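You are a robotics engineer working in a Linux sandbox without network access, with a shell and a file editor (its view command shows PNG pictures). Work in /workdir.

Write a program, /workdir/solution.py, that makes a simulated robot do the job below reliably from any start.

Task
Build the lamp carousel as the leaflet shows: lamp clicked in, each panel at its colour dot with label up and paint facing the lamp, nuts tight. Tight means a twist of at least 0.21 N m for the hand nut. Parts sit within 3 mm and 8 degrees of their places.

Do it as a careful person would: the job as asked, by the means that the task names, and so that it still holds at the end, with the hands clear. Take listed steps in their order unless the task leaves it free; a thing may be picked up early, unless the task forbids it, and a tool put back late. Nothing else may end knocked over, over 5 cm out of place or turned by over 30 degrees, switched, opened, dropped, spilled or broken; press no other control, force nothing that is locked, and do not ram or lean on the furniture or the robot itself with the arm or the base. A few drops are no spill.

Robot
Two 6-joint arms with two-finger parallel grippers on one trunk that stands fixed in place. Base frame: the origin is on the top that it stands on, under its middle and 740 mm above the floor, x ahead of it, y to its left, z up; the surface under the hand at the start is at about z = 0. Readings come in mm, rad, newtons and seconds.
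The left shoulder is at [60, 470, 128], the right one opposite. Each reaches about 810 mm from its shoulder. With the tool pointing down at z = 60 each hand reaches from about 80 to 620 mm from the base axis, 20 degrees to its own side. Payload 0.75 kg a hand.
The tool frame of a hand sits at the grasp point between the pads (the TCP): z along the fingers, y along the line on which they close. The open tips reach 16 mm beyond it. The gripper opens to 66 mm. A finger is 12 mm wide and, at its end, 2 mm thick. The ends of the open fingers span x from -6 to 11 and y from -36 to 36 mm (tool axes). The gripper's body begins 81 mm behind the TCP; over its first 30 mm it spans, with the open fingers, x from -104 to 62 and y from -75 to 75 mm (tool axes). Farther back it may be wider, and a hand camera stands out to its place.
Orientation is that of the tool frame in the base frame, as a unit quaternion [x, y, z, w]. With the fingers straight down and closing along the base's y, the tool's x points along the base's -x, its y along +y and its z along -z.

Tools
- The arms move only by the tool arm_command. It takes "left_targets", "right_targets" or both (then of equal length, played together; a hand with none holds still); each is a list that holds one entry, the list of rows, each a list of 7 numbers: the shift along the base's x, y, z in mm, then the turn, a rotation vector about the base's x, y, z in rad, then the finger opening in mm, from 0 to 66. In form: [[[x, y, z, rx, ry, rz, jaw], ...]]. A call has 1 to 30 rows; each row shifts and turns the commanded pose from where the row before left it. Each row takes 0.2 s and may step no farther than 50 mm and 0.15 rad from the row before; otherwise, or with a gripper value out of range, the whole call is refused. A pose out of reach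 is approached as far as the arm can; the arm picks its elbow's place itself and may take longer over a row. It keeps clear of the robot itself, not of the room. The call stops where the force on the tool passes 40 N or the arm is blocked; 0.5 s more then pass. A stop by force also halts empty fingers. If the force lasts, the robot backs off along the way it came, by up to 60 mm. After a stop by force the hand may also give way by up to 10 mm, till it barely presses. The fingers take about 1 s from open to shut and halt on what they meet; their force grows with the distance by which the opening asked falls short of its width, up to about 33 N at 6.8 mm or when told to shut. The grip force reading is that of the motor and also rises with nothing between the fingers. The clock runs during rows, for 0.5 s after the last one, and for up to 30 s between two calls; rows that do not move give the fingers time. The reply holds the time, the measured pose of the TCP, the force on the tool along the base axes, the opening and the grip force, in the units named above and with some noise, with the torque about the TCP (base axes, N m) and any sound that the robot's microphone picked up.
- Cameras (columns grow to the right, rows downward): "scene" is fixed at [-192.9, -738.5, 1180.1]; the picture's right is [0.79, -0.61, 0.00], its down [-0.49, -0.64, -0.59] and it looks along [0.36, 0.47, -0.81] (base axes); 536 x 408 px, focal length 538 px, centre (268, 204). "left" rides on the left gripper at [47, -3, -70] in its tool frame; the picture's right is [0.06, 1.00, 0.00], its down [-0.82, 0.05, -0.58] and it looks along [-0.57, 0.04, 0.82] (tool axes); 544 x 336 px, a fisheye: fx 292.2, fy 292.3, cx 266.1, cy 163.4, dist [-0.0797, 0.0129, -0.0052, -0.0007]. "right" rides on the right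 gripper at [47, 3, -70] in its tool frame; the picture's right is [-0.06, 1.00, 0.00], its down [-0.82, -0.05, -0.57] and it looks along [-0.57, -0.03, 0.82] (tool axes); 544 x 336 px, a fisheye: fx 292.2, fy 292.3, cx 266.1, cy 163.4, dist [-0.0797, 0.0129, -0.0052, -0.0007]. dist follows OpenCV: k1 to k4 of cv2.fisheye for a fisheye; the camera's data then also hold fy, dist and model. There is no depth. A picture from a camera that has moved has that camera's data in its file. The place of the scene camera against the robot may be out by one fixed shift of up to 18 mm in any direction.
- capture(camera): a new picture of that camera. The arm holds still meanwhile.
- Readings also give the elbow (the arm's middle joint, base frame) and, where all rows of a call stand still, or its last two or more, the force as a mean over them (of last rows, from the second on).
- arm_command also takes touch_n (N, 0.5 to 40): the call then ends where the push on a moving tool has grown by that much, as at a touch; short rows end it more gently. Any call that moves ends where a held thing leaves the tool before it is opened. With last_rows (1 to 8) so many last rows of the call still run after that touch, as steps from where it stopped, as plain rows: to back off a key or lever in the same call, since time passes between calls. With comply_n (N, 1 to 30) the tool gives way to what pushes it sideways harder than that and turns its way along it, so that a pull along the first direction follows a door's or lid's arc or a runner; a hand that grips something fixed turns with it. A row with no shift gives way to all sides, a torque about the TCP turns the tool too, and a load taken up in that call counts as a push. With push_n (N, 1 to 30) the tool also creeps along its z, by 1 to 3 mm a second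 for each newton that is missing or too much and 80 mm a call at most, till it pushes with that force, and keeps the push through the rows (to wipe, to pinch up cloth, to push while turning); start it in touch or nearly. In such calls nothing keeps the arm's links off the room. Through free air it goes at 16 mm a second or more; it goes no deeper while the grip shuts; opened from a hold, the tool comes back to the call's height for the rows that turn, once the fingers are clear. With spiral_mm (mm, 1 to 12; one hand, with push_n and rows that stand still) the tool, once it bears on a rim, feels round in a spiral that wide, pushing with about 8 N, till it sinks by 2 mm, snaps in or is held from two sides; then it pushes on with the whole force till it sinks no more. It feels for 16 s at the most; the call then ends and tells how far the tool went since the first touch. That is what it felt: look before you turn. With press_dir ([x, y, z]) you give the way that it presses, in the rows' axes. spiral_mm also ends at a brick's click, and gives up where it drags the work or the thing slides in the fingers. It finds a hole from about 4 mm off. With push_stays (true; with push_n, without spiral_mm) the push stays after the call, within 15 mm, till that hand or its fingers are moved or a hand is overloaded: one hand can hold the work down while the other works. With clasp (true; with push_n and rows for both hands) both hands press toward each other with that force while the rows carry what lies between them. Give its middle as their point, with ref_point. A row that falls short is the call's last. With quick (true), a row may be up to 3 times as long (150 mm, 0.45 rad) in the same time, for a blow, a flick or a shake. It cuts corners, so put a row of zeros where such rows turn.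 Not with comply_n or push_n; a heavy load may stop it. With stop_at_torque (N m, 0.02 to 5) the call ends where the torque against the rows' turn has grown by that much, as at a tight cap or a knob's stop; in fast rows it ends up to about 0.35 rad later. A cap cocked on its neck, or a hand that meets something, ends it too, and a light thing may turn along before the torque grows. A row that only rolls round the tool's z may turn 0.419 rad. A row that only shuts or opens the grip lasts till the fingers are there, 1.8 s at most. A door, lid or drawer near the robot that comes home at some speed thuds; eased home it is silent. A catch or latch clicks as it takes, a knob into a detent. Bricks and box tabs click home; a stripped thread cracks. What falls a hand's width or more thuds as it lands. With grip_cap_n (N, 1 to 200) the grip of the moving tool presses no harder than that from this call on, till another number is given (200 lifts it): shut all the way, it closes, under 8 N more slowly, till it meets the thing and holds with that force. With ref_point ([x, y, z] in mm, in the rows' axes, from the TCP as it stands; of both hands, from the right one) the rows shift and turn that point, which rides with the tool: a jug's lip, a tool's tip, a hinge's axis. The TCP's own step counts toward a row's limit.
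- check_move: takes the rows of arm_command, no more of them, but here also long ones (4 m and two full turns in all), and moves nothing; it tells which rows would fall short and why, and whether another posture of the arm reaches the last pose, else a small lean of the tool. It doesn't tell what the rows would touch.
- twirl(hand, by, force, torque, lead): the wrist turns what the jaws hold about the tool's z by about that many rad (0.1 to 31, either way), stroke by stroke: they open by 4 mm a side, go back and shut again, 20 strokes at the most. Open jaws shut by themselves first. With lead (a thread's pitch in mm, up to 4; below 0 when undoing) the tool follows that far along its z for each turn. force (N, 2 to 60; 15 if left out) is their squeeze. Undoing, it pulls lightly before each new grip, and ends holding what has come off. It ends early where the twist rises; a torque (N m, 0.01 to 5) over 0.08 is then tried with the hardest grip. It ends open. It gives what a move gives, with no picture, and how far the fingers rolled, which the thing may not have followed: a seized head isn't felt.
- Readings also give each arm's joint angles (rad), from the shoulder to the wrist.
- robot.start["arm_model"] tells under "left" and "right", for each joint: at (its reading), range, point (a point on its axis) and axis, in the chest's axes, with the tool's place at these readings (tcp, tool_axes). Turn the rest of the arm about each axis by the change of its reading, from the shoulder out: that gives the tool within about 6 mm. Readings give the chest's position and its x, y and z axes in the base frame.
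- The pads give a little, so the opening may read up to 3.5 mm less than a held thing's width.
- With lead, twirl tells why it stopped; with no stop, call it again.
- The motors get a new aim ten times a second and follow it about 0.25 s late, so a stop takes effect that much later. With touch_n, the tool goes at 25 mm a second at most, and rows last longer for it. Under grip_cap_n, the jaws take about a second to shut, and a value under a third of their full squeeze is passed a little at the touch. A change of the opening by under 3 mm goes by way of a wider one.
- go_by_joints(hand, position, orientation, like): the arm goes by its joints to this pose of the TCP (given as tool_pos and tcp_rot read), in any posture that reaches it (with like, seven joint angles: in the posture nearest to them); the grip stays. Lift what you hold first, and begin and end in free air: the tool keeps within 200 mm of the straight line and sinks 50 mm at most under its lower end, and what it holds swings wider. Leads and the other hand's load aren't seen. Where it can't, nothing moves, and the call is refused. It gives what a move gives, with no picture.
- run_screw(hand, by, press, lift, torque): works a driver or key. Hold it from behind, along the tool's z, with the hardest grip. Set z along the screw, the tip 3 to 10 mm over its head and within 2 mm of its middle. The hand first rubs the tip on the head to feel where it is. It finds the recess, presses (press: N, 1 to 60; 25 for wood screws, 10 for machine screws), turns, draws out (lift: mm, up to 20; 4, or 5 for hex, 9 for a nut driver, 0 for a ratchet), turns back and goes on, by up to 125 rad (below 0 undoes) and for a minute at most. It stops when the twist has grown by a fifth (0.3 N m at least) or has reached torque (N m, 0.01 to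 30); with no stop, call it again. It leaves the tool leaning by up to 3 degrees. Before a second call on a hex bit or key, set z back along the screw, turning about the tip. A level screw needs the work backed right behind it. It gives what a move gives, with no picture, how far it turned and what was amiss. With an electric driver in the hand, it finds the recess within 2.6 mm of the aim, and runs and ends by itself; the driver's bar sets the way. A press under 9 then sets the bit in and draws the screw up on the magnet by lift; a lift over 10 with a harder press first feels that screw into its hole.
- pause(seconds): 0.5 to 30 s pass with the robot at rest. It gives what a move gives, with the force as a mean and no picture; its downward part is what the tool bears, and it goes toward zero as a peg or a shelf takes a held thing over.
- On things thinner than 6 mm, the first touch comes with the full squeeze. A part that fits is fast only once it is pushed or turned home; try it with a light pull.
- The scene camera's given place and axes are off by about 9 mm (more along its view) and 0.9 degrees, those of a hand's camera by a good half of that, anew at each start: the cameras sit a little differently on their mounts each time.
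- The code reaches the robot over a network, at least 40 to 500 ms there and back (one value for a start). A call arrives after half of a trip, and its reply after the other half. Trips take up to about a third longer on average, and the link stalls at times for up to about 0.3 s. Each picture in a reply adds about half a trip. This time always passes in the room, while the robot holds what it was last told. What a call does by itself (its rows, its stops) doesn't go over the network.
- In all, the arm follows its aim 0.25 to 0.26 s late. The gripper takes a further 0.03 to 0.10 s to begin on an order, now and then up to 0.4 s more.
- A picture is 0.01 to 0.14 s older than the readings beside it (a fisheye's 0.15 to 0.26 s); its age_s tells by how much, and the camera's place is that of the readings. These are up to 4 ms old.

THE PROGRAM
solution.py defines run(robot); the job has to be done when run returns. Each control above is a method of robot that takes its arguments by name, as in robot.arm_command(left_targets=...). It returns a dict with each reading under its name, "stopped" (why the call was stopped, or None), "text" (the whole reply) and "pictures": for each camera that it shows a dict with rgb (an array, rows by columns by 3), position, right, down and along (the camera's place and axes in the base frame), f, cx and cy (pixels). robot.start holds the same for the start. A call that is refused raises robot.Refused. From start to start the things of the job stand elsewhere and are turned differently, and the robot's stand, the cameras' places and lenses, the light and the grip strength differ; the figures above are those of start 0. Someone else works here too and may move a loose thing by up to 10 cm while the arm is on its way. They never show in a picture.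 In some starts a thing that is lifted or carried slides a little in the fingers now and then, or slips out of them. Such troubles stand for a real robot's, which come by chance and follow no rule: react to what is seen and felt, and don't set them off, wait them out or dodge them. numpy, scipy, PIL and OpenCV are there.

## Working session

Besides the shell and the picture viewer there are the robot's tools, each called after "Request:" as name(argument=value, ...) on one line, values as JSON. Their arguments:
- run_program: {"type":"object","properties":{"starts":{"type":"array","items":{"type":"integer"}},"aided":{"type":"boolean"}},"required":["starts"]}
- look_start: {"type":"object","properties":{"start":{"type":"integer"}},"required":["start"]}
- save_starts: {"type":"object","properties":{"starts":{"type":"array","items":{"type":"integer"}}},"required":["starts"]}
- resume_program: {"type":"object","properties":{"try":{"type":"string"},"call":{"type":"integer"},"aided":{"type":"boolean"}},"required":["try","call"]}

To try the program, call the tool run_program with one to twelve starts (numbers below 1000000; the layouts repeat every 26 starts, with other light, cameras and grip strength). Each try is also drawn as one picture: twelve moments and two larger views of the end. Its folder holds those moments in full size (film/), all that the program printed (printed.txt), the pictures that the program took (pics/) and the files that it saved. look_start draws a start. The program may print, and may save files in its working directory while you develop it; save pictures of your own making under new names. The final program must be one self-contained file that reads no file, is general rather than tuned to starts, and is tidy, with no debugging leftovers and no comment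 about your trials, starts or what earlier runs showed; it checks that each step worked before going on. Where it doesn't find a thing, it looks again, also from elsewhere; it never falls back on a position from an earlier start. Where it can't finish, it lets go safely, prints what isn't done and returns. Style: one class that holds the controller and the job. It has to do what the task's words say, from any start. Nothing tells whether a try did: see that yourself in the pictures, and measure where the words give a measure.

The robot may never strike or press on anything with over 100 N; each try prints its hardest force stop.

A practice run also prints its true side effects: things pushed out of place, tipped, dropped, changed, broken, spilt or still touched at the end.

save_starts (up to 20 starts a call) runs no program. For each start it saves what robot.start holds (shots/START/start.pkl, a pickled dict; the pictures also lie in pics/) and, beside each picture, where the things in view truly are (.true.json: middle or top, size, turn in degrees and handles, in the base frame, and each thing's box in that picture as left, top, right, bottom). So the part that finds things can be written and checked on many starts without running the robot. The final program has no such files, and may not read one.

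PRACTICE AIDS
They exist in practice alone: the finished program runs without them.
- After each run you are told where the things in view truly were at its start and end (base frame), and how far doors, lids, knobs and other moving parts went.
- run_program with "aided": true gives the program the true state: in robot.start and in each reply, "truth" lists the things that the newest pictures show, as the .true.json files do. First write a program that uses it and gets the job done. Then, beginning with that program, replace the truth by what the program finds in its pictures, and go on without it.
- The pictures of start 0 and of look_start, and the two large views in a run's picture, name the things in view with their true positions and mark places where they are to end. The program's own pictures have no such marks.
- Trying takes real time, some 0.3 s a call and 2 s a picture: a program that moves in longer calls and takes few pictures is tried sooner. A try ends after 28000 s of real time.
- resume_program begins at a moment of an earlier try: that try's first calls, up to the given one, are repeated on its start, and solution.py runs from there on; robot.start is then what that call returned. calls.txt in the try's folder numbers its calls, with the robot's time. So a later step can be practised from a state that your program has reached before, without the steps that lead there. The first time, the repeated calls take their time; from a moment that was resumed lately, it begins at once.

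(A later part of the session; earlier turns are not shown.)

Request:
run_program(starts=[54,56,57,58,59,60,61,62,63,64,65,68], aided=true)

```text
start 54: the program ran to its end; ended at 1410 s after 780 calls; force stops 7, the hardest at 44 N; side effects: none; picture: runs/021_start54/film.png
truly, at the start (base frame, mm): carousel base middle [249.0, -23.0, 77.0], turned -90.0 degrees; red exposure panel middle [201.0, 270.0, 68.0], turned -88.0 degrees; yellow exposure panel middle [123.0, 330.0, 68.0], turned -88.0 degrees; blue exposure panel middle [127.0, 206.0, 68.0], turned -88.0 degrees; orange exposure panel middle [203.0, 208.0, 68.0], turned -88.0 degrees; green exposure panel middle [129.0, 268.0, 68.0], turned -88.0 degrees; purple exposure panel middle [199.0, 332.0, 68.0], turned -88.0 degrees; narrow filter tube middle [336.0, -173.0, 57.0], turned 106.0 degrees; wide filter tube middle [407.0, -88.0, 57.0], turned -145.0 degrees; filter lid middle [279.0, -283.0, 9.0], turned 179.0 degrees; spacer tube middle [425.0, -251.0, 67.0], turned -80.0 degrees; spacer tube middle [434.0, -303.0, 67.0], turned -80.0 degrees; spacer tube middle [443.0, -354.0, 67.0], turned -80.0 degrees; top ring middle [416.0, 347.0, 17.0], turned -102.0 degrees; xenon lamp middle [416.0, -200.0, 69.0], turned -80.0 degrees; hand nut middle [163.0, -186.0, 8.0], turned -154.0 degrees
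truly, at the end (base frame, mm): carousel base middle [249.0, -23.0, 77.0], turned -90.0 degrees; red exposure panel middle [288.0, -91.0, 76.0], turned -149.0 degrees; blue exposure panel middle [287.0, 45.0, 76.0], turned -29.0 degrees; orange exposure panel middle [209.0, 44.0, 76.0], turned 30.0 degrees; green exposure panel middle [174.0, -23.0, 76.0], turned 90.0 degrees; purple exposure panel middle [213.0, -88.0, 76.0], turned 150.0 degrees; wide filter tube middle [249.0, -23.0, 73.0], turned -130.0 degrees; filter lid middle [248.0, -23.0, 132.0], turned 150.0 degrees; spacer tube middle [249.0, -116.0, 77.0], turned -109.0 degrees; spacer tube middle [329.0, 24.0, 77.0], turned 25.0 degrees; spacer tube middle [168.0, 23.0, 77.0], turned -14.0 degrees; top ring middle [248.0, -23.0, 141.0], turned 150.0 degrees; hand nut middle [163.0, -186.0, 8.0], turned -154.0 degrees; hand nut middle [74.0, -309.0, 8.0], turned 121.0 degrees; hand nut middle [96.0, -103.0, 8.0], turned -164.0 degrees; panel holder middle [165.0, 274.0, 12.0], turned -87.0 degrees
Trying again: the left arm stopped: stopped in row 3 (left hand): the force on the tool passed its limit at 44 N (the readings are from after the stop); the commanded pose is now the measured one.
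Trying again: the left arm stopped: stopped in row 3 (left hand): the force on the tool passed its limit at 43 N (the readings are from after the stop); the commanded pose is now the measured one.
Trying again: the left arm stopped: stopped in row 4 (left hand): the force on the tool passed its limit at 44 N (the readings are from after the stop); the commanded pose is now the measured one.
Trying again: the left arm stopped: stopped in row 4 (left hand): the force on the tool passed its limit at 44 N (the readings are from after the stop); the commanded pose is now the measured one.
Trying again: the left arm stopped: stopped in row 4 (left hand): the force on the tool passed its limit at 43 N (the readings are from after the stop); the commanded pose is now the measured one.
Trying again: the left arm stopped: stopped in row 4 (left hand): the force on the tool passed its limit at 43 N (the readings are from after the stop); the commanded pose is now the measured one.
Trying again: the left arm stopped: stopped in row 4 (left hand): the force on the tool passed its limit at 40 N (the readings are from after the stop); the commanded pose is now the measured one.
Stopped: gave up on the nut. Not done: nut, nut, nut.
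left to do ['nut', 'nut', 'nut'] calls 780 cpu 171

start 56: the program ran to its end; ended at 3500 s after 1848 calls; force stops 1, the hardest at 42 N; side effects: none; picture: runs/021_start56/film.png
truly, at the start (base frame, mm): carousel base middle [284.0, -12.0, 77.0], turned -87.0 degrees; red exposure panel middle [300.0, 245.0, 68.0], turned -85.0 degrees; yellow exposure panel middle [219.0, 300.0, 68.0], turned -85.0 degrees; blue exposure panel middle [230.0, 176.0, 68.0], turned -85.0 degrees; orange exposure panel middle [305.0, 183.0, 68.0], turned -85.0 degrees; green exposure panel middle [228.0, 239.0, 68.0], turned -85.0 degrees; purple exposure panel middle [295.0, 306.0, 68.0], turned -85.0 degrees; narrow filter tube middle [503.0, -396.0, 57.0], turned 52.0 degrees; wide filter tube middle [19.0, -104.0, 57.0], turned -175.0 degrees; filter lid middle [264.0, -416.0, 9.0], turned -137.0 degrees; spacer tube middle [343.0, -226.0, 67.0], turned -96.0 degrees; spacer tube middle [338.0, -278.0, 67.0], turned -96.0 degrees; spacer tube middle [333.0, -330.0, 67.0], turned -96.0 degrees; top ring middle [486.0, 299.0, 17.0], turned -85.0 degrees; xenon lamp middle [349.0, -175.0, 69.0], turned -96.0 degrees; hand nut middle [251.0, -165.0, 8.0], turned 15.0 degrees
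truly, at the end (base frame, mm): carousel base middle [284.0, -12.0, 77.0], turned -87.0 degrees; red exposure panel middle [326.0, -77.0, 76.0], turned -147.0 degrees; yellow exposure panel middle [361.0, -7.0, 76.0], turned -87.0 degrees; blue exposure panel middle [318.0, 58.0, 76.0], turned -26.0 degrees; orange exposure panel middle [241.0, 53.0, 76.0], turned 33.0 degrees; green exposure panel middle [206.0, -16.0, 76.0], turned 93.0 degrees; purple exposure panel middle [249.0, -81.0, 76.0], turned 153.0 degrees; wide filter tube middle [284.0, -11.0, 73.0], turned -172.0 degrees; filter lid middle [284.0, -11.0, 132.0], turned -151.0 degrees; spacer tube middle [201.0, 31.0, 77.0], turned -55.0 degrees; spacer tube middle [362.0, 40.0, 77.0], turned -30.0 degrees; spacer tube middle [289.0, -104.0, 77.0], turned -110.0 degrees; top ring middle [284.0, -11.0, 141.0], turned -86.0 degrees; hand nut middle [253.0, -257.0, 14.0], turned 60.0 degrees; hand nut middle [361.0, 39.0, 152.0], turned -114.0 degrees; lamp stand middle [338.0, -254.0, 20.0], turned -96.0 degrees
Trying again: the nut doesn't go in.
Trying again: the right arm stopped: stopped in row 4 (right hand): the force on the tool passed its limit at 42 N (the readings are from after the stop); the commanded pose is now the measured one.
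Trying again: the hand has no room to turn the nut.
Trying again: the nut isn't where it was.
Trying again: the nut isn't where it was.
Trying again: the nut isn't where it was.
Trying again: the nut isn't where it was.
Trying again: the nut isn't where it was.
Stopped: gave up on the nut. Not done: nut.
left to do ['nut'] calls 1848 cpu 294

start 57: the program ran to its end; ended at 2316 s after 1283 calls; force stops 0; side effects: none; picture: runs/021_start57/film.png
truly, at the start (base frame, mm): carousel base middle [267.0, -5.0, 77.0], turned -90.0 degrees; red exposure panel middle [216.0, 214.0, 68.0], turned -111.0 degrees; yellow exposure panel middle [167.0, 299.0, 68.0], turned -111.0 degrees; blue exposure panel middle [123.0, 184.0, 68.0], turned -111.0 degrees; orange exposure panel middle [194.0, 156.0, 68.0], turned -111.0 degrees; green exposure panel middle [149.0, 240.0, 68.0], turned -111.0 degrees; purple exposure panel middle [238.0, 272.0, 68.0], turned -111.0 degrees; narrow filter tube middle [281.0, -237.0, 57.0], turned -72.0 degrees; wide filter tube middle [38.0, -105.0, 57.0], turned 124.0 degrees; filter lid middle [441.0, -241.0, 9.0], turned 1.0 degrees; spacer tube middle [361.0, -256.0, 67.0], turned -90.0 degrees; spacer tube middle [361.0, -308.0, 67.0], turned -90.0 degrees; spacer tube middle [361.0, -360.0, 67.0], turned -90.0 degrees; top ring middle [436.0, 313.0, 17.0], turned -85.0 degrees; xenon lamp middle [360.0, -204.0, 69.0], turned -90.0 degrees; hand nut middle [120.0, -131.0, 8.0], turned 179.0 degrees
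truly, at the end (base frame, mm): carousel base middle [267.0, -4.0, 77.0], turned -91.0 degrees; red exposure panel middle [304.0, -73.0, 76.0], turned -151.0 degrees; yellow exposure panel middle [345.0, -5.0, 76.0], turned -91.0 degrees; blue exposure panel middle [309.0, 66.0, 76.0], turned -31.0 degrees; orange exposure panel middle [228.0, 68.0, 76.0], turned 29.0 degrees; green exposure panel middle [185.0, -2.0, 76.0], turned 89.0 degrees; purple exposure panel middle [227.0, -70.0, 76.0], turned 149.0 degrees; wide filter tube middle [267.0, -3.0, 73.0], turned 153.0 degrees; filter lid middle [268.0, -4.0, 132.0], turned 75.0 degrees; spacer tube middle [187.0, 44.0, 77.0], turned -33.0 degrees; spacer tube middle [349.0, 41.0, 77.0], turned 1.0 degrees; spacer tube middle [266.0, -97.0, 77.0], turned -112.0 degrees; top ring middle [267.0, -4.0, 141.0], turned -91.0 degrees; xenon lamp middle [267.0, -4.0, 79.0], turned -76.0 degrees; hand nut middle [265.0, -97.0, 152.0], turned 95.0 degrees; hand nut middle [188.0, 44.0, 152.0], turned 1.0 degrees
Trying again: the left arm stopped: stopped in row 8 (left hand): the held thing left the tool; the commanded pose is now the measured one.
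Trying again: the nut doesn't go in.
Trying again: the right arm stopped: stopped in row 2 (right hand): the held thing left the tool; the commanded pose is now the measured one.
The carousel is built.
left to do [] calls 1283 cpu 206

start 58: the program ran to its end; ended at 3234 s after 2190 calls; force stops 1, the hardest at 40 N; side effects: none; picture: runs/021_start58/film.png
truly, at the start (base frame, mm): carousel base middle [237.0, 39.0, 77.0], turned -2.0 degrees; red exposure panel middle [168.0, 277.0, 68.0], turned -80.0 degrees; yellow exposure panel middle [83.0, 326.0, 68.0], turned -80.0 degrees; blue exposure panel middle [104.0, 203.0, 68.0], turned -80.0 degrees; orange exposure panel middle [179.0, 216.0, 68.0], turned -80.0 degrees; green exposure panel middle [97.0, 265.0, 68.0], turned -80.0 degrees; purple exposure panel middle [158.0, 338.0, 68.0], turned -80.0 degrees; narrow filter tube middle [395.0, -88.0, 57.0], turned 103.0 degrees; wide filter tube middle [225.0, -281.0, 57.0], turned 172.0 degrees; filter lid middle [397.0, -224.0, 9.0], turned 74.0 degrees; spacer tube middle [301.0, -186.0, 67.0], turned -88.0 degrees; spacer tube middle [302.0, -238.0, 67.0], turned -88.0 degrees; spacer tube middle [304.0, -290.0, 67.0], turned -88.0 degrees; top ring middle [415.0, 366.0, 17.0], turned -94.0 degrees; xenon lamp middle [299.0, -134.0, 69.0], turned -88.0 degrees; hand nut middle [159.0, -114.0, 8.0], turned 127.0 degrees
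truly, at the end (base frame, mm): carousel base middle [236.0, 49.0, 77.0], turned 2.0 degrees; red exposure panel middle [339.0, 128.0, 20.0], turned -64.0 degrees; yellow exposure panel middle [234.0, 131.0, 76.0], turned 2.0 degrees; blue exposure panel middle [164.0, 87.0, 76.0], turned 62.0 degrees; orange exposure panel middle [170.0, 8.0, 76.0], turned 122.0 degrees; green exposure panel middle [239.0, -29.0, 76.0], turned -178.0 degrees; purple exposure panel middle [305.0, 13.0, 76.0], turned -118.0 degrees; wide filter tube middle [236.0, 49.0, 73.0], turned -141.0 degrees; filter lid middle [236.0, 49.0, 132.0], turned 91.0 degrees; spacer tube middle [193.0, -33.0, 77.0], turned 16.0 degrees; spacer tube middle [187.0, 128.0, 77.0], turned -94.0 degrees; top ring middle [236.0, 48.0, 141.0], turned -118.0 degrees; hand nut middle [187.0, 128.0, 152.0], turned 136.0 degrees; hand nut middle [193.0, -33.0, 159.0], turned -3.0 degrees; panel holder middle [131.0, 276.0, 12.0], turned -80.0 degrees; ring rest middle [415.0, 366.0, 7.0], turned -49.0 degrees
Trying again: the base isn't where it was.
Trying again: the base isn't where it was.
Trying again: the left arm stopped: stopped in row 3 (left hand): the force on the tool passed its limit at 40 N (the readings are from after the stop); the commanded pose is now the measured one.
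Trying again: the nut doesn't go in.
Trying again: the nut doesn't go in.
Trying again: the nut doesn't go in.
Trying again: the right arm stopped: stopped in row 3 (right hand): the held thing left the tool; the commanded pose is now the measured one.
Trying again: the right arm stopped: stopped in row 3 (right hand): the held thing left the tool; the commanded pose is now the measured one.
Stopped: lost sight of the nut. Not done: nut.
left to do ['nut'] calls 2190 cpu 355

start 59: the program ran to its end; ended at 1398 s after 669 calls; force stops 0; side effects: none; picture: runs/021_start59/film.png
truly, at the start (base frame, mm): carousel base middle [210.0, -27.0, 77.0], turned -92.0 degrees; red exposure panel middle [201.0, 256.0, 68.0], turned -104.0 degrees; yellow exposure panel middle [142.0, 335.0, 68.0], turned -104.0 degrees; blue exposure panel middle [112.0, 215.0, 68.0], turned -104.0 degrees; orange exposure panel middle [185.0, 196.0, 68.0], turned -104.0 degrees; green exposure panel middle [131.0, 274.0, 68.0], turned -104.0 degrees; purple exposure panel middle [216.0, 316.0, 68.0], turned -104.0 degrees; narrow filter tube middle [221.0, -192.0, 57.0], turned 15.0 degrees; wide filter tube middle [413.0, -42.0, 57.0], turned 135.0 degrees; filter lid middle [461.0, -351.0, 9.0], turned 148.0 degrees; spacer tube middle [370.0, -229.0, 67.0], turned -90.0 degrees; spacer tube middle [370.0, -281.0, 67.0], turned -90.0 degrees; spacer tube middle [370.0, -333.0, 67.0], turned -90.0 degrees; top ring middle [405.0, 282.0, 17.0], turned -94.0 degrees; xenon lamp middle [370.0, -177.0, 69.0], turned -90.0 degrees; hand nut middle [293.0, -255.0, 8.0], turned -115.0 degrees
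truly, at the end (base frame, mm): carousel base middle [210.0, -27.0, 77.0], turned -92.0 degrees; red exposure panel middle [248.0, -98.0, 76.0], turned -152.0 degrees; yellow exposure panel middle [291.0, -30.0, 76.0], turned -92.0 degrees; blue exposure panel middle [251.0, 40.0, 76.0], turned -32.0 degrees; orange exposure panel middle [171.0, 45.0, 76.0], turned 28.0 degrees; green exposure panel middle [132.0, -24.0, 76.0], turned 88.0 degrees; purple exposure panel middle [167.0, -96.0, 76.0], turned 148.0 degrees; wide filter tube middle [210.0, -26.0, 73.0], turned 163.0 degrees; filter lid middle [211.0, -26.0, 132.0], turned 175.0 degrees; spacer tube middle [368.0, -230.0, 67.0], turned -82.0 degrees; spacer tube middle [292.0, 18.0, 77.0], turned -7.0 degrees; spacer tube middle [368.0, -334.0, 67.0], turned -90.0 degrees; top ring middle [405.0, 282.0, 17.0], turned -94.0 degrees; hand nut middle [293.0, -255.0, 8.0], turned -115.0 degrees; hand nut middle [100.0, -214.0, 8.0], turned -51.0 degrees; hand nut middle [311.0, -310.0, 8.0], turned -161.0 degrees
Trying again: the right arm stopped: stopped in row 1 (right hand): the held thing left the tool; the commanded pose is now the measured one.
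Trying again: the fingers missed the spacer.
Trying again: the fingers missed the spacer.
Trying again: the fingers missed the spacer.
Trying again: the fingers missed the spacer.
Trying again: the fingers missed the spacer.
Trying again: the fingers missed the spacer.
Trying again: the fingers missed the spacer.
Stopped: gave up on the spacer. Not done: spacer, spacer, ring, nut, nut, nut.
left to do ['spacer', 'spacer', 'ring', 'nut', 'nut', 'nut'] calls 669 cpu 143

start 60: the program ran to its end; ended at 1458 s after 779 calls; force stops 0; side effects: none; picture: runs/021_start60/film.png
truly, at the start (base frame, mm): carousel base middle [261.0, -25.0, 77.0], turned 0.0 degrees; red exposure panel middle [267.0, 302.0, 68.0], turned -71.0 degrees; yellow exposure panel middle [175.0, 336.0, 68.0], turned -71.0 degrees; blue exposure panel middle [215.0, 219.0, 68.0], turned -71.0 degrees; orange exposure panel middle [287.0, 243.0, 68.0], turned -71.0 degrees; green exposure panel middle [199.0, 279.0, 68.0], turned -71.0 degrees; purple exposure panel middle [247.0, 361.0, 68.0], turned -71.0 degrees; narrow filter tube middle [452.0, 55.0, 57.0], turned 78.0 degrees; wide filter tube middle [55.0, -111.0, 57.0], turned 53.0 degrees; filter lid middle [442.0, -104.0, 9.0], turned 51.0 degrees; spacer tube middle [365.0, -272.0, 67.0], turned -104.0 degrees; spacer tube middle [353.0, -322.0, 67.0], turned -104.0 degrees; spacer tube middle [340.0, -373.0, 67.0], turned -104.0 degrees; top ring middle [485.0, 308.0, 17.0], turned -83.0 degrees; xenon lamp middle [378.0, -221.0, 69.0], turned -104.0 degrees; hand nut middle [126.0, -199.0, 8.0], turned -13.0 degrees
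truly, at the end (base frame, mm): carousel base middle [261.0, -25.0, 77.0], turned 0.0 degrees; yellow exposure panel middle [261.0, 53.0, 76.0], turned 0.0 degrees; blue exposure panel middle [197.0, 11.0, 76.0], turned 60.0 degrees; orange exposure panel middle [198.0, -63.0, 76.0], turned 120.0 degrees; green exposure panel middle [263.0, -106.0, 76.0], turned -180.0 degrees; purple exposure panel middle [329.0, -65.0, 76.0], turned -120.0 degrees; wide filter tube middle [262.0, -26.0, 73.0], turned 22.0 degrees; filter lid middle [262.0, -26.0, 132.0], turned 156.0 degrees; spacer tube middle [216.0, -106.0, 77.0], turned -77.0 degrees; spacer tube middle [214.0, 55.0, 77.0], turned -75.0 degrees; top ring middle [261.0, -26.0, 141.0], turned -119.0 degrees; hand nut middle [126.0, -199.0, 8.0], turned -13.0 degrees; hand nut middle [189.0, -204.0, 8.0], turned 158.0 degrees; hand nut middle [179.0, -359.0, 8.0], turned 121.0 degrees; panel holder middle [228.0, 294.0, 12.0], turned -72.0 degrees; lamp stand middle [355.0, -299.0, 20.0], turned -105.0 degrees
Trying again: the green panel hasn't stayed in place.
Trying again: the nut isn't where it was.
Trying again: the nut isn't where it was.
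Trying again: the nut isn't where it was.
Trying again: the nut isn't where it was.
Trying again: the nut isn't where it was.
Trying again: the nut isn't where it was.
Trying again: the nut isn't where it was.
Trying again: the nut isn't where it was.
Stopped: gave up on the nut. Not done: nut, nut, nut.
left to do ['nut', 'nut', 'nut'] calls 779 cpu 197

start 61: the program ran to its end; ended at 2810 s after 1761 calls; force stops 0; side effects: none; picture: runs/021_start61/film.png
truly, at the start (base frame, mm): carousel base middle [254.0, -12.0, 77.0], turned -88.0 degrees; red exposure panel middle [189.0, 237.0, 68.0], turned -106.0 degrees; yellow exposure panel middle [133.0, 318.0, 68.0], turned -106.0 degrees; blue exposure panel middle [99.0, 198.0, 68.0], turned -106.0 degrees; orange exposure panel middle [172.0, 178.0, 68.0], turned -106.0 degrees; green exposure panel middle [120.0, 257.0, 68.0], turned -106.0 degrees; purple exposure panel middle [206.0, 297.0, 68.0], turned -106.0 degrees; narrow filter tube middle [409.0, 115.0, 57.0], turned 67.0 degrees; wide filter tube middle [374.0, -427.0, 57.0], turned -77.0 degrees; filter lid middle [86.0, -262.0, 9.0], turned 36.0 degrees; spacer tube middle [398.0, -241.0, 67.0], turned -64.0 degrees; spacer tube middle [420.0, -288.0, 67.0], turned -64.0 degrees; spacer tube middle [443.0, -335.0, 67.0], turned -64.0 degrees; top ring middle [448.0, 298.0, 17.0], turned -90.0 degrees; xenon lamp middle [375.0, -194.0, 69.0], turned -64.0 degrees; hand nut middle [233.0, -197.0, 8.0], turned -114.0 degrees
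truly, at the end (base frame, mm): carousel base middle [254.0, -11.0, 77.0], turned -88.0 degrees; red exposure panel middle [296.0, -77.0, 76.0], turned -148.0 degrees; yellow exposure panel middle [333.0, -9.0, 76.0], turned -88.0 degrees; blue exposure panel middle [291.0, 57.0, 76.0], turned -28.0 degrees; orange exposure panel middle [213.0, 54.0, 76.0], turned 32.0 degrees; green exposure panel middle [177.0, -14.0, 76.0], turned 92.0 degrees; purple exposure panel middle [220.0, -77.0, 76.0], turned 152.0 degrees; wide filter tube middle [255.0, -11.0, 73.0], turned -16.0 degrees; filter lid middle [255.0, -11.0, 132.0], turned 52.0 degrees; spacer tube middle [259.0, -104.0, 77.0], turned -25.0 degrees; spacer tube middle [173.0, 32.0, 77.0], turned -13.0 degrees; spacer tube middle [334.0, 38.0, 77.0], turned -22.0 degrees; top ring middle [255.0, -12.0, 141.0], turned -88.0 degrees; hand nut middle [233.0, -197.0, 8.0], turned -114.0 degrees; hand nut middle [333.0, 38.0, 152.0], turned -64.0 degrees; hand nut middle [67.0, 127.0, 14.0], turned -50.0 degrees
Trying again: the base isn't where it was.
Trying again: the nut doesn't go in.
Trying again: the nut doesn't go in.
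Trying again: the nut doesn't go in.
Trying again: the right arm stopped: stopped in row 1 (right hand): the held thing left the tool; the commanded pose is now the measured one.
Trying again: the nut isn't where it was.
Trying again: the nut isn't where it was.
Trying again: the nut isn't where it was.
Trying again: the nut isn't where it was.
Trying again: the nut isn't where it was.
Trying again: the nut isn't where it was.
Stopped: gave up on the nut. Not done: nut, nut.
left to do ['nut', 'nut'] calls 1761 cpu 319

start 62: the program ran to its end; ended at 1544 s after 852 calls; force stops 0; side effects: none; picture: runs/021_start62/film.png
truly, at the start (base frame, mm): carousel base middle [285.0, 0.0, 77.0], turned -90.0 degrees; red exposure panel middle [210.0, 282.0, 68.0], turned -68.0 degrees; yellow exposure panel middle [116.0, 311.0, 68.0], turned -68.0 degrees; blue exposure panel middle [162.0, 196.0, 68.0], turned -68.0 degrees; orange exposure panel middle [233.0, 225.0, 68.0], turned -68.0 degrees; green exposure panel middle [143.0, 255.0, 68.0], turned -68.0 degrees; purple exposure panel middle [186.0, 339.0, 68.0], turned -68.0 degrees; narrow filter tube middle [458.0, -107.0, 57.0], turned -32.0 degrees; wide filter tube middle [278.0, -231.0, 57.0], turned 157.0 degrees; filter lid middle [297.0, -370.0, 9.0], turned -53.0 degrees; spacer tube middle [423.0, -257.0, 67.0], turned -111.0 degrees; spacer tube middle [404.0, -306.0, 67.0], turned -111.0 degrees; spacer tube middle [386.0, -354.0, 67.0], turned -111.0 degrees; top ring middle [435.0, 285.0, 17.0], turned -89.0 degrees; xenon lamp middle [441.0, -208.0, 69.0], turned -111.0 degrees; hand nut middle [257.0, -155.0, 8.0], turned -57.0 degrees
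truly, at the end (base frame, mm): carousel base middle [285.0, 0.0, 77.0], turned -90.0 degrees; red exposure panel middle [325.0, -67.0, 76.0], turned -150.0 degrees; yellow exposure panel middle [363.0, 1.0, 76.0], turned -89.0 degrees; blue exposure panel middle [324.0, 68.0, 76.0], turned -30.0 degrees; orange exposure panel middle [246.0, 68.0, 76.0], turned 30.0 degrees; green exposure panel middle [221.0, -17.0, 34.0], turned 145.0 degrees; purple exposure panel middle [246.0, -67.0, 76.0], turned 149.0 degrees; wide filter tube middle [286.0, 0.0, 73.0], turned 171.0 degrees; filter lid middle [286.0, 0.0, 132.0], turned -113.0 degrees; spacer tube middle [285.0, -92.0, 77.0], turned -134.0 degrees; spacer tube middle [205.0, 47.0, 77.0], turned -59.0 degrees; spacer tube middle [366.0, 47.0, 77.0], turned -20.0 degrees; top ring middle [414.0, 250.0, 14.0], turned -92.0 degrees; hand nut middle [257.0, -155.0, 8.0], turned -57.0 degrees; hand nut middle [59.0, -189.0, 8.0], turned 146.0 degrees; hand nut middle [51.0, -286.0, 8.0], turned -123.0 degrees
Trying again: the lid isn't where it was.
Trying again: the left arm stopped: stopped in row 10 (left hand): the held thing left the tool; the commanded pose is now the measured one.
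Trying again: the ring isn't where it was.
Trying again: the ring isn't where it was.
Trying again: the ring isn't where it was.
Trying again: the ring isn't where it was.
Trying again: the ring isn't where it was.
Trying again: the ring isn't where it was.
Trying again: the ring isn't where it was.
Stopped: gave up on the ring. Not done: ring, nut, nut, nut.
left to do ['ring', 'nut', 'nut', 'nut'] calls 852 cpu 199

start 63: the program ran to its end; ended at 1311 s after 654 calls; force stops 0; side effects: none; picture: runs/021_start63/film.png
truly, at the start (base frame, mm): carousel base middle [215.0, 34.0, 77.0], turned -90.0 degrees; red exposure panel middle [226.0, 272.0, 68.0], turned -96.0 degrees; yellow exposure panel middle [157.0, 342.0, 68.0], turned -96.0 degrees; blue exposure panel middle [144.0, 218.0, 68.0], turned -96.0 degrees; orange exposure panel middle [219.0, 210.0, 68.0], turned -96.0 degrees; green exposure panel middle [154.0, 280.0, 68.0], turned -96.0 degrees; purple exposure panel middle [232.0, 334.0, 68.0], turned -96.0 degrees; narrow filter tube middle [410.0, -396.0, 57.0], turned 149.0 degrees; wide filter tube middle [65.0, -229.0, 57.0], turned -25.0 degrees; filter lid middle [301.0, -424.0, 9.0], turned 19.0 degrees; spacer tube middle [285.0, -190.0, 67.0], turned -75.0 degrees; spacer tube middle [299.0, -240.0, 67.0], turned -75.0 degrees; spacer tube middle [312.0, -290.0, 67.0], turned -75.0 degrees; top ring middle [418.0, 351.0, 17.0], turned -91.0 degrees; xenon lamp middle [272.0, -140.0, 69.0], turned -75.0 degrees; hand nut middle [167.0, -172.0, 8.0], turned 178.0 degrees
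truly, at the end (base frame, mm): carousel base middle [215.0, 34.0, 77.0], turned -90.0 degrees; red exposure panel middle [254.0, -33.0, 76.0], turned -149.0 degrees; yellow exposure panel middle [293.0, 35.0, 76.0], turned -90.0 degrees; blue exposure panel middle [254.0, 102.0, 76.0], turned -30.0 degrees; orange exposure panel middle [175.0, 104.0, 76.0], turned 30.0 degrees; green exposure panel middle [135.0, 34.0, 76.0], turned 90.0 degrees; purple exposure panel middle [175.0, -35.0, 76.0], turned 150.0 degrees; wide filter tube middle [215.0, 34.0, 73.0], turned -39.0 degrees; filter lid middle [215.0, 35.0, 132.0], turned 50.0 degrees; spacer tube middle [283.0, -193.0, 67.0], turned -68.0 degrees; spacer tube middle [135.0, 81.0, 77.0], turned -39.0 degrees; spacer tube middle [296.0, 82.0, 77.0], turned -43.0 degrees; top ring middle [418.0, 351.0, 17.0], turned -91.0 degrees; hand nut middle [167.0, -172.0, 8.0], turned 178.0 degrees; hand nut middle [72.0, -128.0, 8.0], turned 28.0 degrees; hand nut middle [135.0, -279.0, 8.0], turned -112.0 degrees
Trying again: the right arm stopped: stopped in row 1 (right hand): the held thing left the tool; the commanded pose is now the measured one.
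Trying again: the fingers missed the spacer.
Trying again: the fingers missed the spacer.
Trying again: the fingers missed the spacer.
Trying again: the fingers missed the spacer.
Trying again: the fingers missed the spacer.
Trying again: the fingers missed the spacer.
Trying again: the fingers missed the spacer.
Stopped: gave up on the spacer. Not done: spacer, ring, nut, nut, nut.
left to do ['spacer', 'ring', 'nut', 'nut', 'nut'] calls 654 cpu 157

start 64: the program ran to its end; ended at 215 s after 85 calls; force stops 0; side effects: none; picture: runs/021_start64/film.png
truly, at the start (base frame, mm): carousel base middle [285.0, 0.0, 77.0], turned -90.0 degrees; red exposure panel middle [266.0, 246.0, 68.0], turned -98.0 degrees; yellow exposure panel middle [200.0, 319.0, 68.0], turned -98.0 degrees; blue exposure panel middle [182.0, 196.0, 68.0], turned -98.0 degrees; orange exposure panel middle [257.0, 185.0, 68.0], turned -98.0 degrees; green exposure panel middle [195.0, 257.0, 68.0], turned -98.0 degrees; purple exposure panel middle [276.0, 307.0, 68.0], turned -98.0 degrees; narrow filter tube middle [194.0, -384.0, 57.0], turned 154.0 degrees; wide filter tube middle [428.0, -340.0, 57.0], turned -15.0 degrees; filter lid middle [447.0, -57.0, 9.0], turned 132.0 degrees; spacer tube middle [335.0, -210.0, 67.0], turned -82.0 degrees; spacer tube middle [342.0, -261.0, 67.0], turned -82.0 degrees; spacer tube middle [349.0, -313.0, 67.0], turned -82.0 degrees; top ring middle [505.0, 280.0, 17.0], turned -103.0 degrees; xenon lamp middle [328.0, -158.0, 69.0], turned -82.0 degrees; hand nut middle [201.0, -197.0, 8.0], turned -120.0 degrees
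truly, at the end (base frame, mm): carousel base middle [285.0, 0.0, 77.0], turned -90.0 degrees; red exposure panel middle [266.0, 246.0, 68.0], turned -98.0 degrees; yellow exposure panel middle [200.0, 319.0, 68.0], turned -98.0 degrees; blue exposure panel middle [182.0, 196.0, 68.0], turned -98.0 degrees; orange exposure panel middle [257.0, 185.0, 68.0], turned -98.0 degrees; green exposure panel middle [195.0, 257.0, 68.0], turned -98.0 degrees; purple exposure panel middle [276.0, 307.0, 68.0], turned -98.0 degrees; narrow filter tube middle [194.0, -384.0, 57.0], turned 154.0 degrees; wide filter tube middle [428.0, -340.0, 57.0], turned -15.0 degrees; filter lid middle [447.0, -57.0, 9.0], turned 132.0 degrees; spacer tube middle [335.0, -210.0, 67.0], turned -82.0 degrees; spacer tube middle [342.0, -261.0, 67.0], turned -82.0 degrees; spacer tube middle [349.0, -313.0, 67.0], turned -82.0 degrees; top ring middle [505.0, 280.0, 17.0], turned -103.0 degrees; xenon lamp middle [328.0, -158.0, 69.0], turned -82.0 degrees; hand nut middle [201.0, -197.0, 8.0], turned -120.0 degrees
Trying again: the fingers missed the lamp.
Stopped: lost sight of the lamp. Not done: lamp, narrow tube, wide tube, lid, blue panel, yellow panel, red panel, orange panel, green panel, purple panel, spacer, spacer, spacer, ring, nut, nut, nut.
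left to do ['lamp', 'narrow tube', 'wide tube', 'lid', 'blue panel', 'yellow panel', 'red panel', 'orange panel', 'green panel', 'purple panel', 'spacer', 'spacer', 'spacer', 'ring', 'nut', 'nut', 'nut'] calls 85 cpu 33

start 65: the program ran to its end; ended at 131 s after 44 calls; force stops 0; side effects: none; picture: runs/021_start65/film.png
truly, at the start (base frame, mm): carousel base middle [284.0, 42.0, 77.0], turned -88.0 degrees; red exposure panel middle [199.0, 315.0, 68.0], turned -65.0 degrees; yellow exposure panel middle [104.0, 339.0, 68.0], turned -65.0 degrees; blue exposure panel middle [157.0, 227.0, 68.0], turned -65.0 degrees; orange exposure panel middle [225.0, 259.0, 68.0], turned -65.0 degrees; green exposure panel middle [134.0, 285.0, 68.0], turned -65.0 degrees; purple exposure panel middle [172.0, 371.0, 68.0], turned -65.0 degrees; narrow filter tube middle [273.0, -315.0, 57.0], turned 42.0 degrees; wide filter tube middle [446.0, -17.0, 57.0], turned -163.0 degrees; filter lid middle [318.0, -388.0, 9.0], turned -50.0 degrees; spacer tube middle [434.0, -170.0, 67.0], turned -104.0 degrees; spacer tube middle [421.0, -220.0, 67.0], turned -104.0 degrees; spacer tube middle [408.0, -271.0, 67.0], turned -104.0 degrees; top ring middle [425.0, 336.0, 17.0], turned -94.0 degrees; xenon lamp middle [447.0, -120.0, 69.0], turned -104.0 degrees; hand nut middle [82.0, -77.0, 8.0], turned 93.0 degrees
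truly, at the end (base frame, mm): carousel base middle [284.0, 42.0, 77.0], turned -88.0 degrees; red exposure panel middle [199.0, 315.0, 68.0], turned -65.0 degrees; yellow exposure panel middle [104.0, 339.0, 68.0], turned -65.0 degrees; blue exposure panel middle [157.0, 227.0, 68.0], turned -65.0 degrees; orange exposure panel middle [225.0, 259.0, 68.0], turned -65.0 degrees; green exposure panel middle [134.0, 285.0, 68.0], turned -65.0 degrees; purple exposure panel middle [172.0, 371.0, 68.0], turned -65.0 degrees; narrow filter tube middle [273.0, -315.0, 57.0], turned 42.0 degrees; wide filter tube middle [446.0, -17.0, 57.0], turned -163.0 degrees; filter lid middle [318.0, -388.0, 9.0], turned -50.0 degrees; spacer tube middle [434.0, -170.0, 67.0], turned -104.0 degrees; spacer tube middle [421.0, -220.0, 67.0], turned -104.0 degrees; spacer tube middle [408.0, -271.0, 67.0], turned -104.0 degrees; top ring middle [425.0, 336.0, 17.0], turned -94.0 degrees; xenon lamp middle [447.0, -120.0, 69.0], turned -104.0 degrees; hand nut middle [82.0, -77.0, 8.0], turned 93.0 degrees
Stopped: couldn't tell the panels apart. Not done: lamp, narrow tube, wide tube, lid, blue panel, yellow panel, red panel, orange panel, green panel, purple panel, spacer, spacer, spacer, ring, nut, nut, nut.
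left to do ['lamp', 'narrow tube', 'wide tube', 'lid', 'blue panel', 'yellow panel', 'red panel', 'orange panel', 'green panel', 'purple panel', 'spacer', 'spacer', 'spacer', 'ring', 'nut', 'nut', 'nut'] calls 44 cpu 24

start 68: the program ran to its end; ended at 880 s after 440 calls; force stops 0; side effects: none; picture: runs/021_start68/film.png
truly, at the start (base frame, mm): carousel base middle [322.0, -15.0, 77.0], turned -83.0 degrees; red exposure panel middle [271.0, 290.0, 68.0], turned -91.0 degrees; yellow exposure panel middle [197.0, 354.0, 68.0], turned -91.0 degrees; blue exposure panel middle [194.0, 230.0, 68.0], turned -91.0 degrees; orange exposure panel middle [270.0, 228.0, 68.0], turned -91.0 degrees; green exposure panel middle [199.0, 292.0, 68.0], turned -91.0 degrees; purple exposure panel middle [273.0, 352.0, 68.0], turned -91.0 degrees; narrow filter tube middle [161.0, -5.0, 57.0], turned -157.0 degrees; wide filter tube middle [61.0, -286.0, 57.0], turned -83.0 degrees; filter lid middle [390.0, -418.0, 9.0], turned 85.0 degrees; spacer tube middle [370.0, -229.0, 67.0], turned -90.0 degrees; spacer tube middle [370.0, -281.0, 67.0], turned -90.0 degrees; spacer tube middle [370.0, -333.0, 67.0], turned -90.0 degrees; top ring middle [469.0, 299.0, 17.0], turned -110.0 degrees; xenon lamp middle [370.0, -177.0, 69.0], turned -90.0 degrees; hand nut middle [157.0, -129.0, 8.0], turned 173.0 degrees
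truly, at the end (base frame, mm): carousel base middle [322.0, -15.0, 77.0], turned -83.0 degrees; red exposure panel middle [370.0, -77.0, 76.0], turned -143.0 degrees; yellow exposure panel middle [399.0, -5.0, 76.0], turned -82.0 degrees; blue exposure panel middle [352.0, 57.0, 76.0], turned -22.0 degrees; orange exposure panel middle [275.0, 47.0, 76.0], turned 37.0 degrees; green exposure panel middle [247.0, -24.0, 76.0], turned 97.0 degrees; purple exposure panel middle [373.0, 307.0, 22.0], turned -48.0 degrees; wide filter tube middle [323.0, -15.0, 73.0], turned -121.0 degrees; filter lid middle [323.0, -15.0, 132.0], turned 122.0 degrees; spacer tube middle [370.0, -281.0, 67.0], turned -90.0 degrees; spacer tube middle [370.0, -333.0, 67.0], turned -90.0 degrees; top ring middle [469.0, 299.0, 17.0], turned -110.0 degrees; hand nut middle [157.0, -129.0, 8.0], turned 173.0 degrees; hand nut middle [149.0, -198.0, 8.0], turned 178.0 degrees; hand nut middle [131.0, -318.0, 8.0], turned -82.0 degrees; panel holder middle [234.0, 293.0, 12.0], turned -91.0 degrees
Trying again: the left arm stopped: stopped in row 12 (left hand): the held thing left the tool; the commanded pose is now the measured one.
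Stopped: lost sight of the purple panel. Not done: purple panel, spacer, spacer, spacer, ring, nut, nut, nut.
left to do ['purple panel', 'spacer', 'spacer', 'spacer', 'ring', 'nut', 'nut', 'nut'] calls 440 cpu 122
```

```bash
cd /workdir; ls; ls src; wc src/*; cat tmp/dry.txt | tail -40; ls runs | tail -20
```

```text
bak
pics
runs
shots
solution.py
src
start0
tmp
tools
a_geom.py
b_vision.py
c_parts.py
d_core.py
e_hands.py
f_survey.py
g_job.py
x_dev.py
   250   1422  10408 src/a_geom.py
   209   1656  11547 src/b_vision.py
   209   1570  11291 src/c_parts.py
   395   2411  21864 src/d_core.py
   328   2219  19220 src/e_hands.py
   229   1574  14032 src/f_survey.py
   156    847   8105 src/g_job.py
   123    805   6991 src/x_dev.py
  1899  12504 103458 total
The carousel is built.
6 cpu111 calls 719 t1343 lam:R8(.98) nar:R24(.83) wid:R24(.83) lid:R8(.36) blu:L0(.84) yel:L0(.97) red:L0(1.00) (no watch) ora:L20(.46) gre:L10(.74) pur:L8(.94) spa:R40(.26) spa:R32(.37) spa:R0(.56) rin:L0(.88) nut:L4(.21) nut:R0(.16) nut:L4(.30) nut:R0(.51) BAD 0 []
The carousel is built.
7 cpu106 calls 729 t1355 lam:R0(1.00) nar:R8(.98) wid:R8(.98) lid:R0(.40) blu:L0(.98) yel:L8(.94) red:L0(.50) red:R0(.84) ora:L0(.89) gre:L0(.81) pur:L16(.69) spa:R24(.38) spa:R16(.57) spa:R0(.65) rin:L0(.86) nut:R4(.19) nut:R0(.51) nut:R0(.51) BAD 0 []
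The carousel is built.
8 cpu105 calls 741 t1346 lam:R0(1.00) nar:L24(.83) wid:R8(.98) lid:R0(.40) blu:L0(.84) yel:L0(.96) red:L8(.97) ora:L8(.64) gre:L24(.21) gre:R0(.97) pur:L24(.33) spa:R24(.39) spa:R24(.51) spa:R0(.64) rin:L0(.88) nut:R0(.18) nut:L4(.32) nut:R4(.24) nut:R0(.51) BAD 0 []
The carousel is built.
9 cpu98 calls 752 t1399 lam:R0(1.00) nar:L16(.92) wid:R8(.94) lid:R0(.40) blu:L0(.99) yel:L8(.95) red:L0(.47) red:R0(.78) ora:L0(.90) gre:L0(.80) pur:L16(.71) spa:R40(.24) spa:R16(.54) spa:R0(.66) rin:L0(.86) nut:R0(.18) nut:L4(.32) nut:R0(.38) nut:R0(.50) BAD 0 []
The carousel is built.
10 cpu99 calls 752 t1388 lam:R0(.98) nar:R16(.92) wid:R16(.92) lid:R8(.35) blu:L0(.99) yel:L16(.91) red:L20(.40) red:R0(.91) ora:L0(.92) gre:L20(.51) pur:L20(.67) spa:R40(.22) spa:R24(.51) spa:R0(.60) rin:L0(.87) nut:R0(.18) nut:L4(.30) nut:R4(.22) nut:R0(.43) BAD 0 []
The carousel is built.
11 cpu119 calls 750 t1432 lam:R8(.98) nar:R16(.92) wid:R16(.92) lid:R8(.36) blu:L0(.99) yel:L0(.98) (no watch) red:L16(.67) ora:L0(.90) gre:L0(.80) pur:L0(.85) spa:R40(.25) spa:R24(.43) spa:R0(.60) rin:L0(.86) nut:R0(.16) nut:L0(.48) nut:R0(.16) nut:L0(.48) nut:R0(.50) BAD 0 []
The carousel is built.
12 cpu100 calls 752 t1387 lam:R0(.98) nar:R16(.79) wid:R16(.92) lid:R8(.36) blu:L0(.98) yel:L16(.86) red:L0(.46) red:R0(.77) ora:L0(.91) gre:L0(.82) pur:L16(.75) spa:R40(.22) spa:R24(.51) spa:R0(.60) rin:L0(.83) nut:R0(.18) nut:L4(.30) nut:R4(.22) nut:R0(.51) BAD 0 []
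The carousel is built.
13 cpu108 calls 782 t1425 lam:R16(.92) nar:R24(.83) wid:R24(.83) lid:R16(.29) blu:L0(.99) yel:L0(.75) red:L0(.47) red:R0(.91) ora:L0(.92) gre:L20(.50) pur:L0(.78) spa:R32(.20) spa:L16(.33) spa:R32(.37) spa:R16(.52) rin:L0(.86) nut:R0(.51) nut:L0(.51) nut:R0(.18) nut:L0(.51) BAD 0 []
The carousel is built.
14 cpu110 calls 733 t1362 lam:R0(1.00) nar:R8(.98) wid:R8(.98) lid:R0(.40) blu:L8(.97) yel:L24(.74) red:L0(.48) red:R0(.81) (no watch) ora:L0(.91) gre:L20(.26) pur:L40(.36) spa:R32(.28) spa:R16(.57) spa:R0(.67) rin:L0(.86) nut:R8(.08) nut:R0(.51) nut:R0(.44) BAD 0 []
The carousel is built.
15 cpu90 calls 745 t1374 lam:R0(1.00) nar:R8(.95) wid:R8(.96) lid:R0(.40) blu:R24(.49) yel:L8(.46) yel:R0(.87) (no watch) red:L24(.67) ora:L24(.66) gre:L8(.94) pur:L8(.79) spa:R40(.14) spa:R16(.56) spa:R0(.57) rin:L16(.70) nut:R0(.01) nut:L12(.01) nut:R0(.51) nut:R0(.51) BAD 0 []
The carousel is built.
16 cpu92 calls 778 t1406 lam:R8(.98) nar:R16(.92) wid:R16(.92) lid:R8(.35) blu:L0(.98) yel:L16(.76) red:L0(.48) red:R0(.79) ora:L0(.90) gre:L0(.80) pur:L30(.56) spa:R24(.17) spa:L24(.29) spa:R24(.51) spa:R0(.56) rin:L0(.87) nut:R4(.08) nut:L4(.13) nut:R4(.31) nut:R0(.51) BAD 0 []
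The carousel is built.
17 cpu96 calls 752 t1387 lam:R8(.98) nar:R16(.92) wid:R16(.92) lid:R8(.36) blu:L0(.99) yel:L16(.82) red:L20(.40) red:R0(.92) ora:L0(.92) gre:L20(.58) pur:L20(.66) spa:R40(.20) spa:R24(.51) spa:R0(.60) rin:L0(.87) nut:R0(.10) nut:L4(.17) nut:R4(.22) nut:R0(.51) BAD 0 []
The carousel is built.
18 cpu138 calls 753 t1390 lam:R0(1.00) nar:R16(.92) wid:R16(.68) lid:R0(.39) blu:L0(.98) yel:L8(.87) red:L16(.41) red:R0(.92) ora:L0(.89) gre:L0(.85) pur:L16(.70) spa:R40(.23) spa:R24(.51) spa:R0(.62) rin:L0(.86) nut:R0(.18) nut:L4(.31) nut:R4(.30) nut:R0(.51) BAD 0 []
The carousel is built.
19 cpu98 calls 747 t1389 lam:R0(1.00) nar:R16(.92) wid:R16(.75) lid:R0(.40) blu:L0(.99) yel:L16(.89) red:L0(.48) red:R0(.80) ora:L0(.92) gre:L0(.60) pur:L16(.72) spa:R40(.25) spa:R24(.51) spa:R0(.65) rin:L0(.87) nut:R0(.16) nut:L4(.27) nut:R4(.28) nut:R0(.51) BAD 0 []
The carousel is built.
20 cpu86 calls 752 t1388 lam:R8(.98) nar:R16(.92) wid:R16(.92) lid:R8(.36) blu:L0(.99) yel:L24(.78) red:L0(.46) red:R0(.76) ora:L0(.91) gre:L0(.73) pur:L24(.57) spa:R40(.17) spa:R24(.51) spa:R0(.58) rin:L0(.87) nut:R0(.05) nut:L8(.08) nut:R4(.30) nut:R0(.48) BAD 0 []
The carousel is built.
21 cpu87 calls 735 t1386 lam:R0(.98) nar:R16(.92) wid:R16(.92) lid:R8(.36) blu:L0(.99) yel:L16(.90) red:L0(.46) red:R0(.77) ora:L0(.91) gre:L0(.56) pur:L16(.72) spa:R40(.22) spa:R24(.51) spa:R0(.60) rin:L0(.87) nut:L0(.28) nut:R0(.51) nut:R4(.22) BAD 0 []
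The carousel is built.
22 cpu77 calls 748 t1389 lam:R0(1.00) nar:R8(.98) wid:R10(.72) lid:R0(.40) blu:L20(.62) yel:L0(.79) red:L0(.92) ora:L16(.55) ora:R8(.96) gre:L16(.90) pur:L0(.99) spa:R40(.23) spa:R16(.57) spa:R0(.65) rin:L0(.88) nut:R0(.18) nut:L4(.32) nut:R0(.51) nut:R0(.46) BAD 0 []
The carousel is built.
23 cpu92 calls 753 t1387 lam:R0(1.00) nar:R8(.98) wid:R8(.98) lid:R0(.40) blu:L0(.98) yel:L8(.94) red:L0(.44) red:R0(.73) ora:L0(.89) gre:L0(.80) pur:L20(.67) spa:R32(.26) spa:R16(.57) spa:R0(.66) rin:L0(.86) nut:R0(.18) nut:L4(.33) nut:R0(.47) nut:R0(.42) BAD 0 []
The carousel is built.
24 cpu82 calls 700 t1301 lam:R0(1.00) nar:R0(1.00) wid:R0(1.00) lid:R0(.40) blu:L16(.89) yel:L32(.32) red:R32(.27) ora:L20(.69) gre:L16(.64) pur:L40(.13) spa:R24(.43) spa:R0(.62) spa:R0(.66) rin:L16(.70) nut:R0(.35) nut:R0(.51) nut:R0(.50) BAD 0 []
The carousel is built.
25 cpu93 calls 725 t1310 lam:R16(.92) nar:L16(.92) wid:R24(.83) lid:R16(.31) blu:L10(.72) yel:L20(.63) red:L0(.92) ora:L8(.46) ora:R24(.72) gre:L8(.96) (no watch) pur:L0(.98) spa:L40(.21) spa:R32(.38) spa:R16(.51) rin:L0(.88) nut:R8(.05) nut:R0(.51) nut:L0(.50) BAD 0 []
019_start43
019_start46
020_start26
020_start27
020_start29
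020_start40
020_start41
020_start44
021_start54
021_start56
021_start57
021_start58
021_start59
021_start60
021_start61
021_start62
021_start63
021_start64
021_start65
021_start68
```

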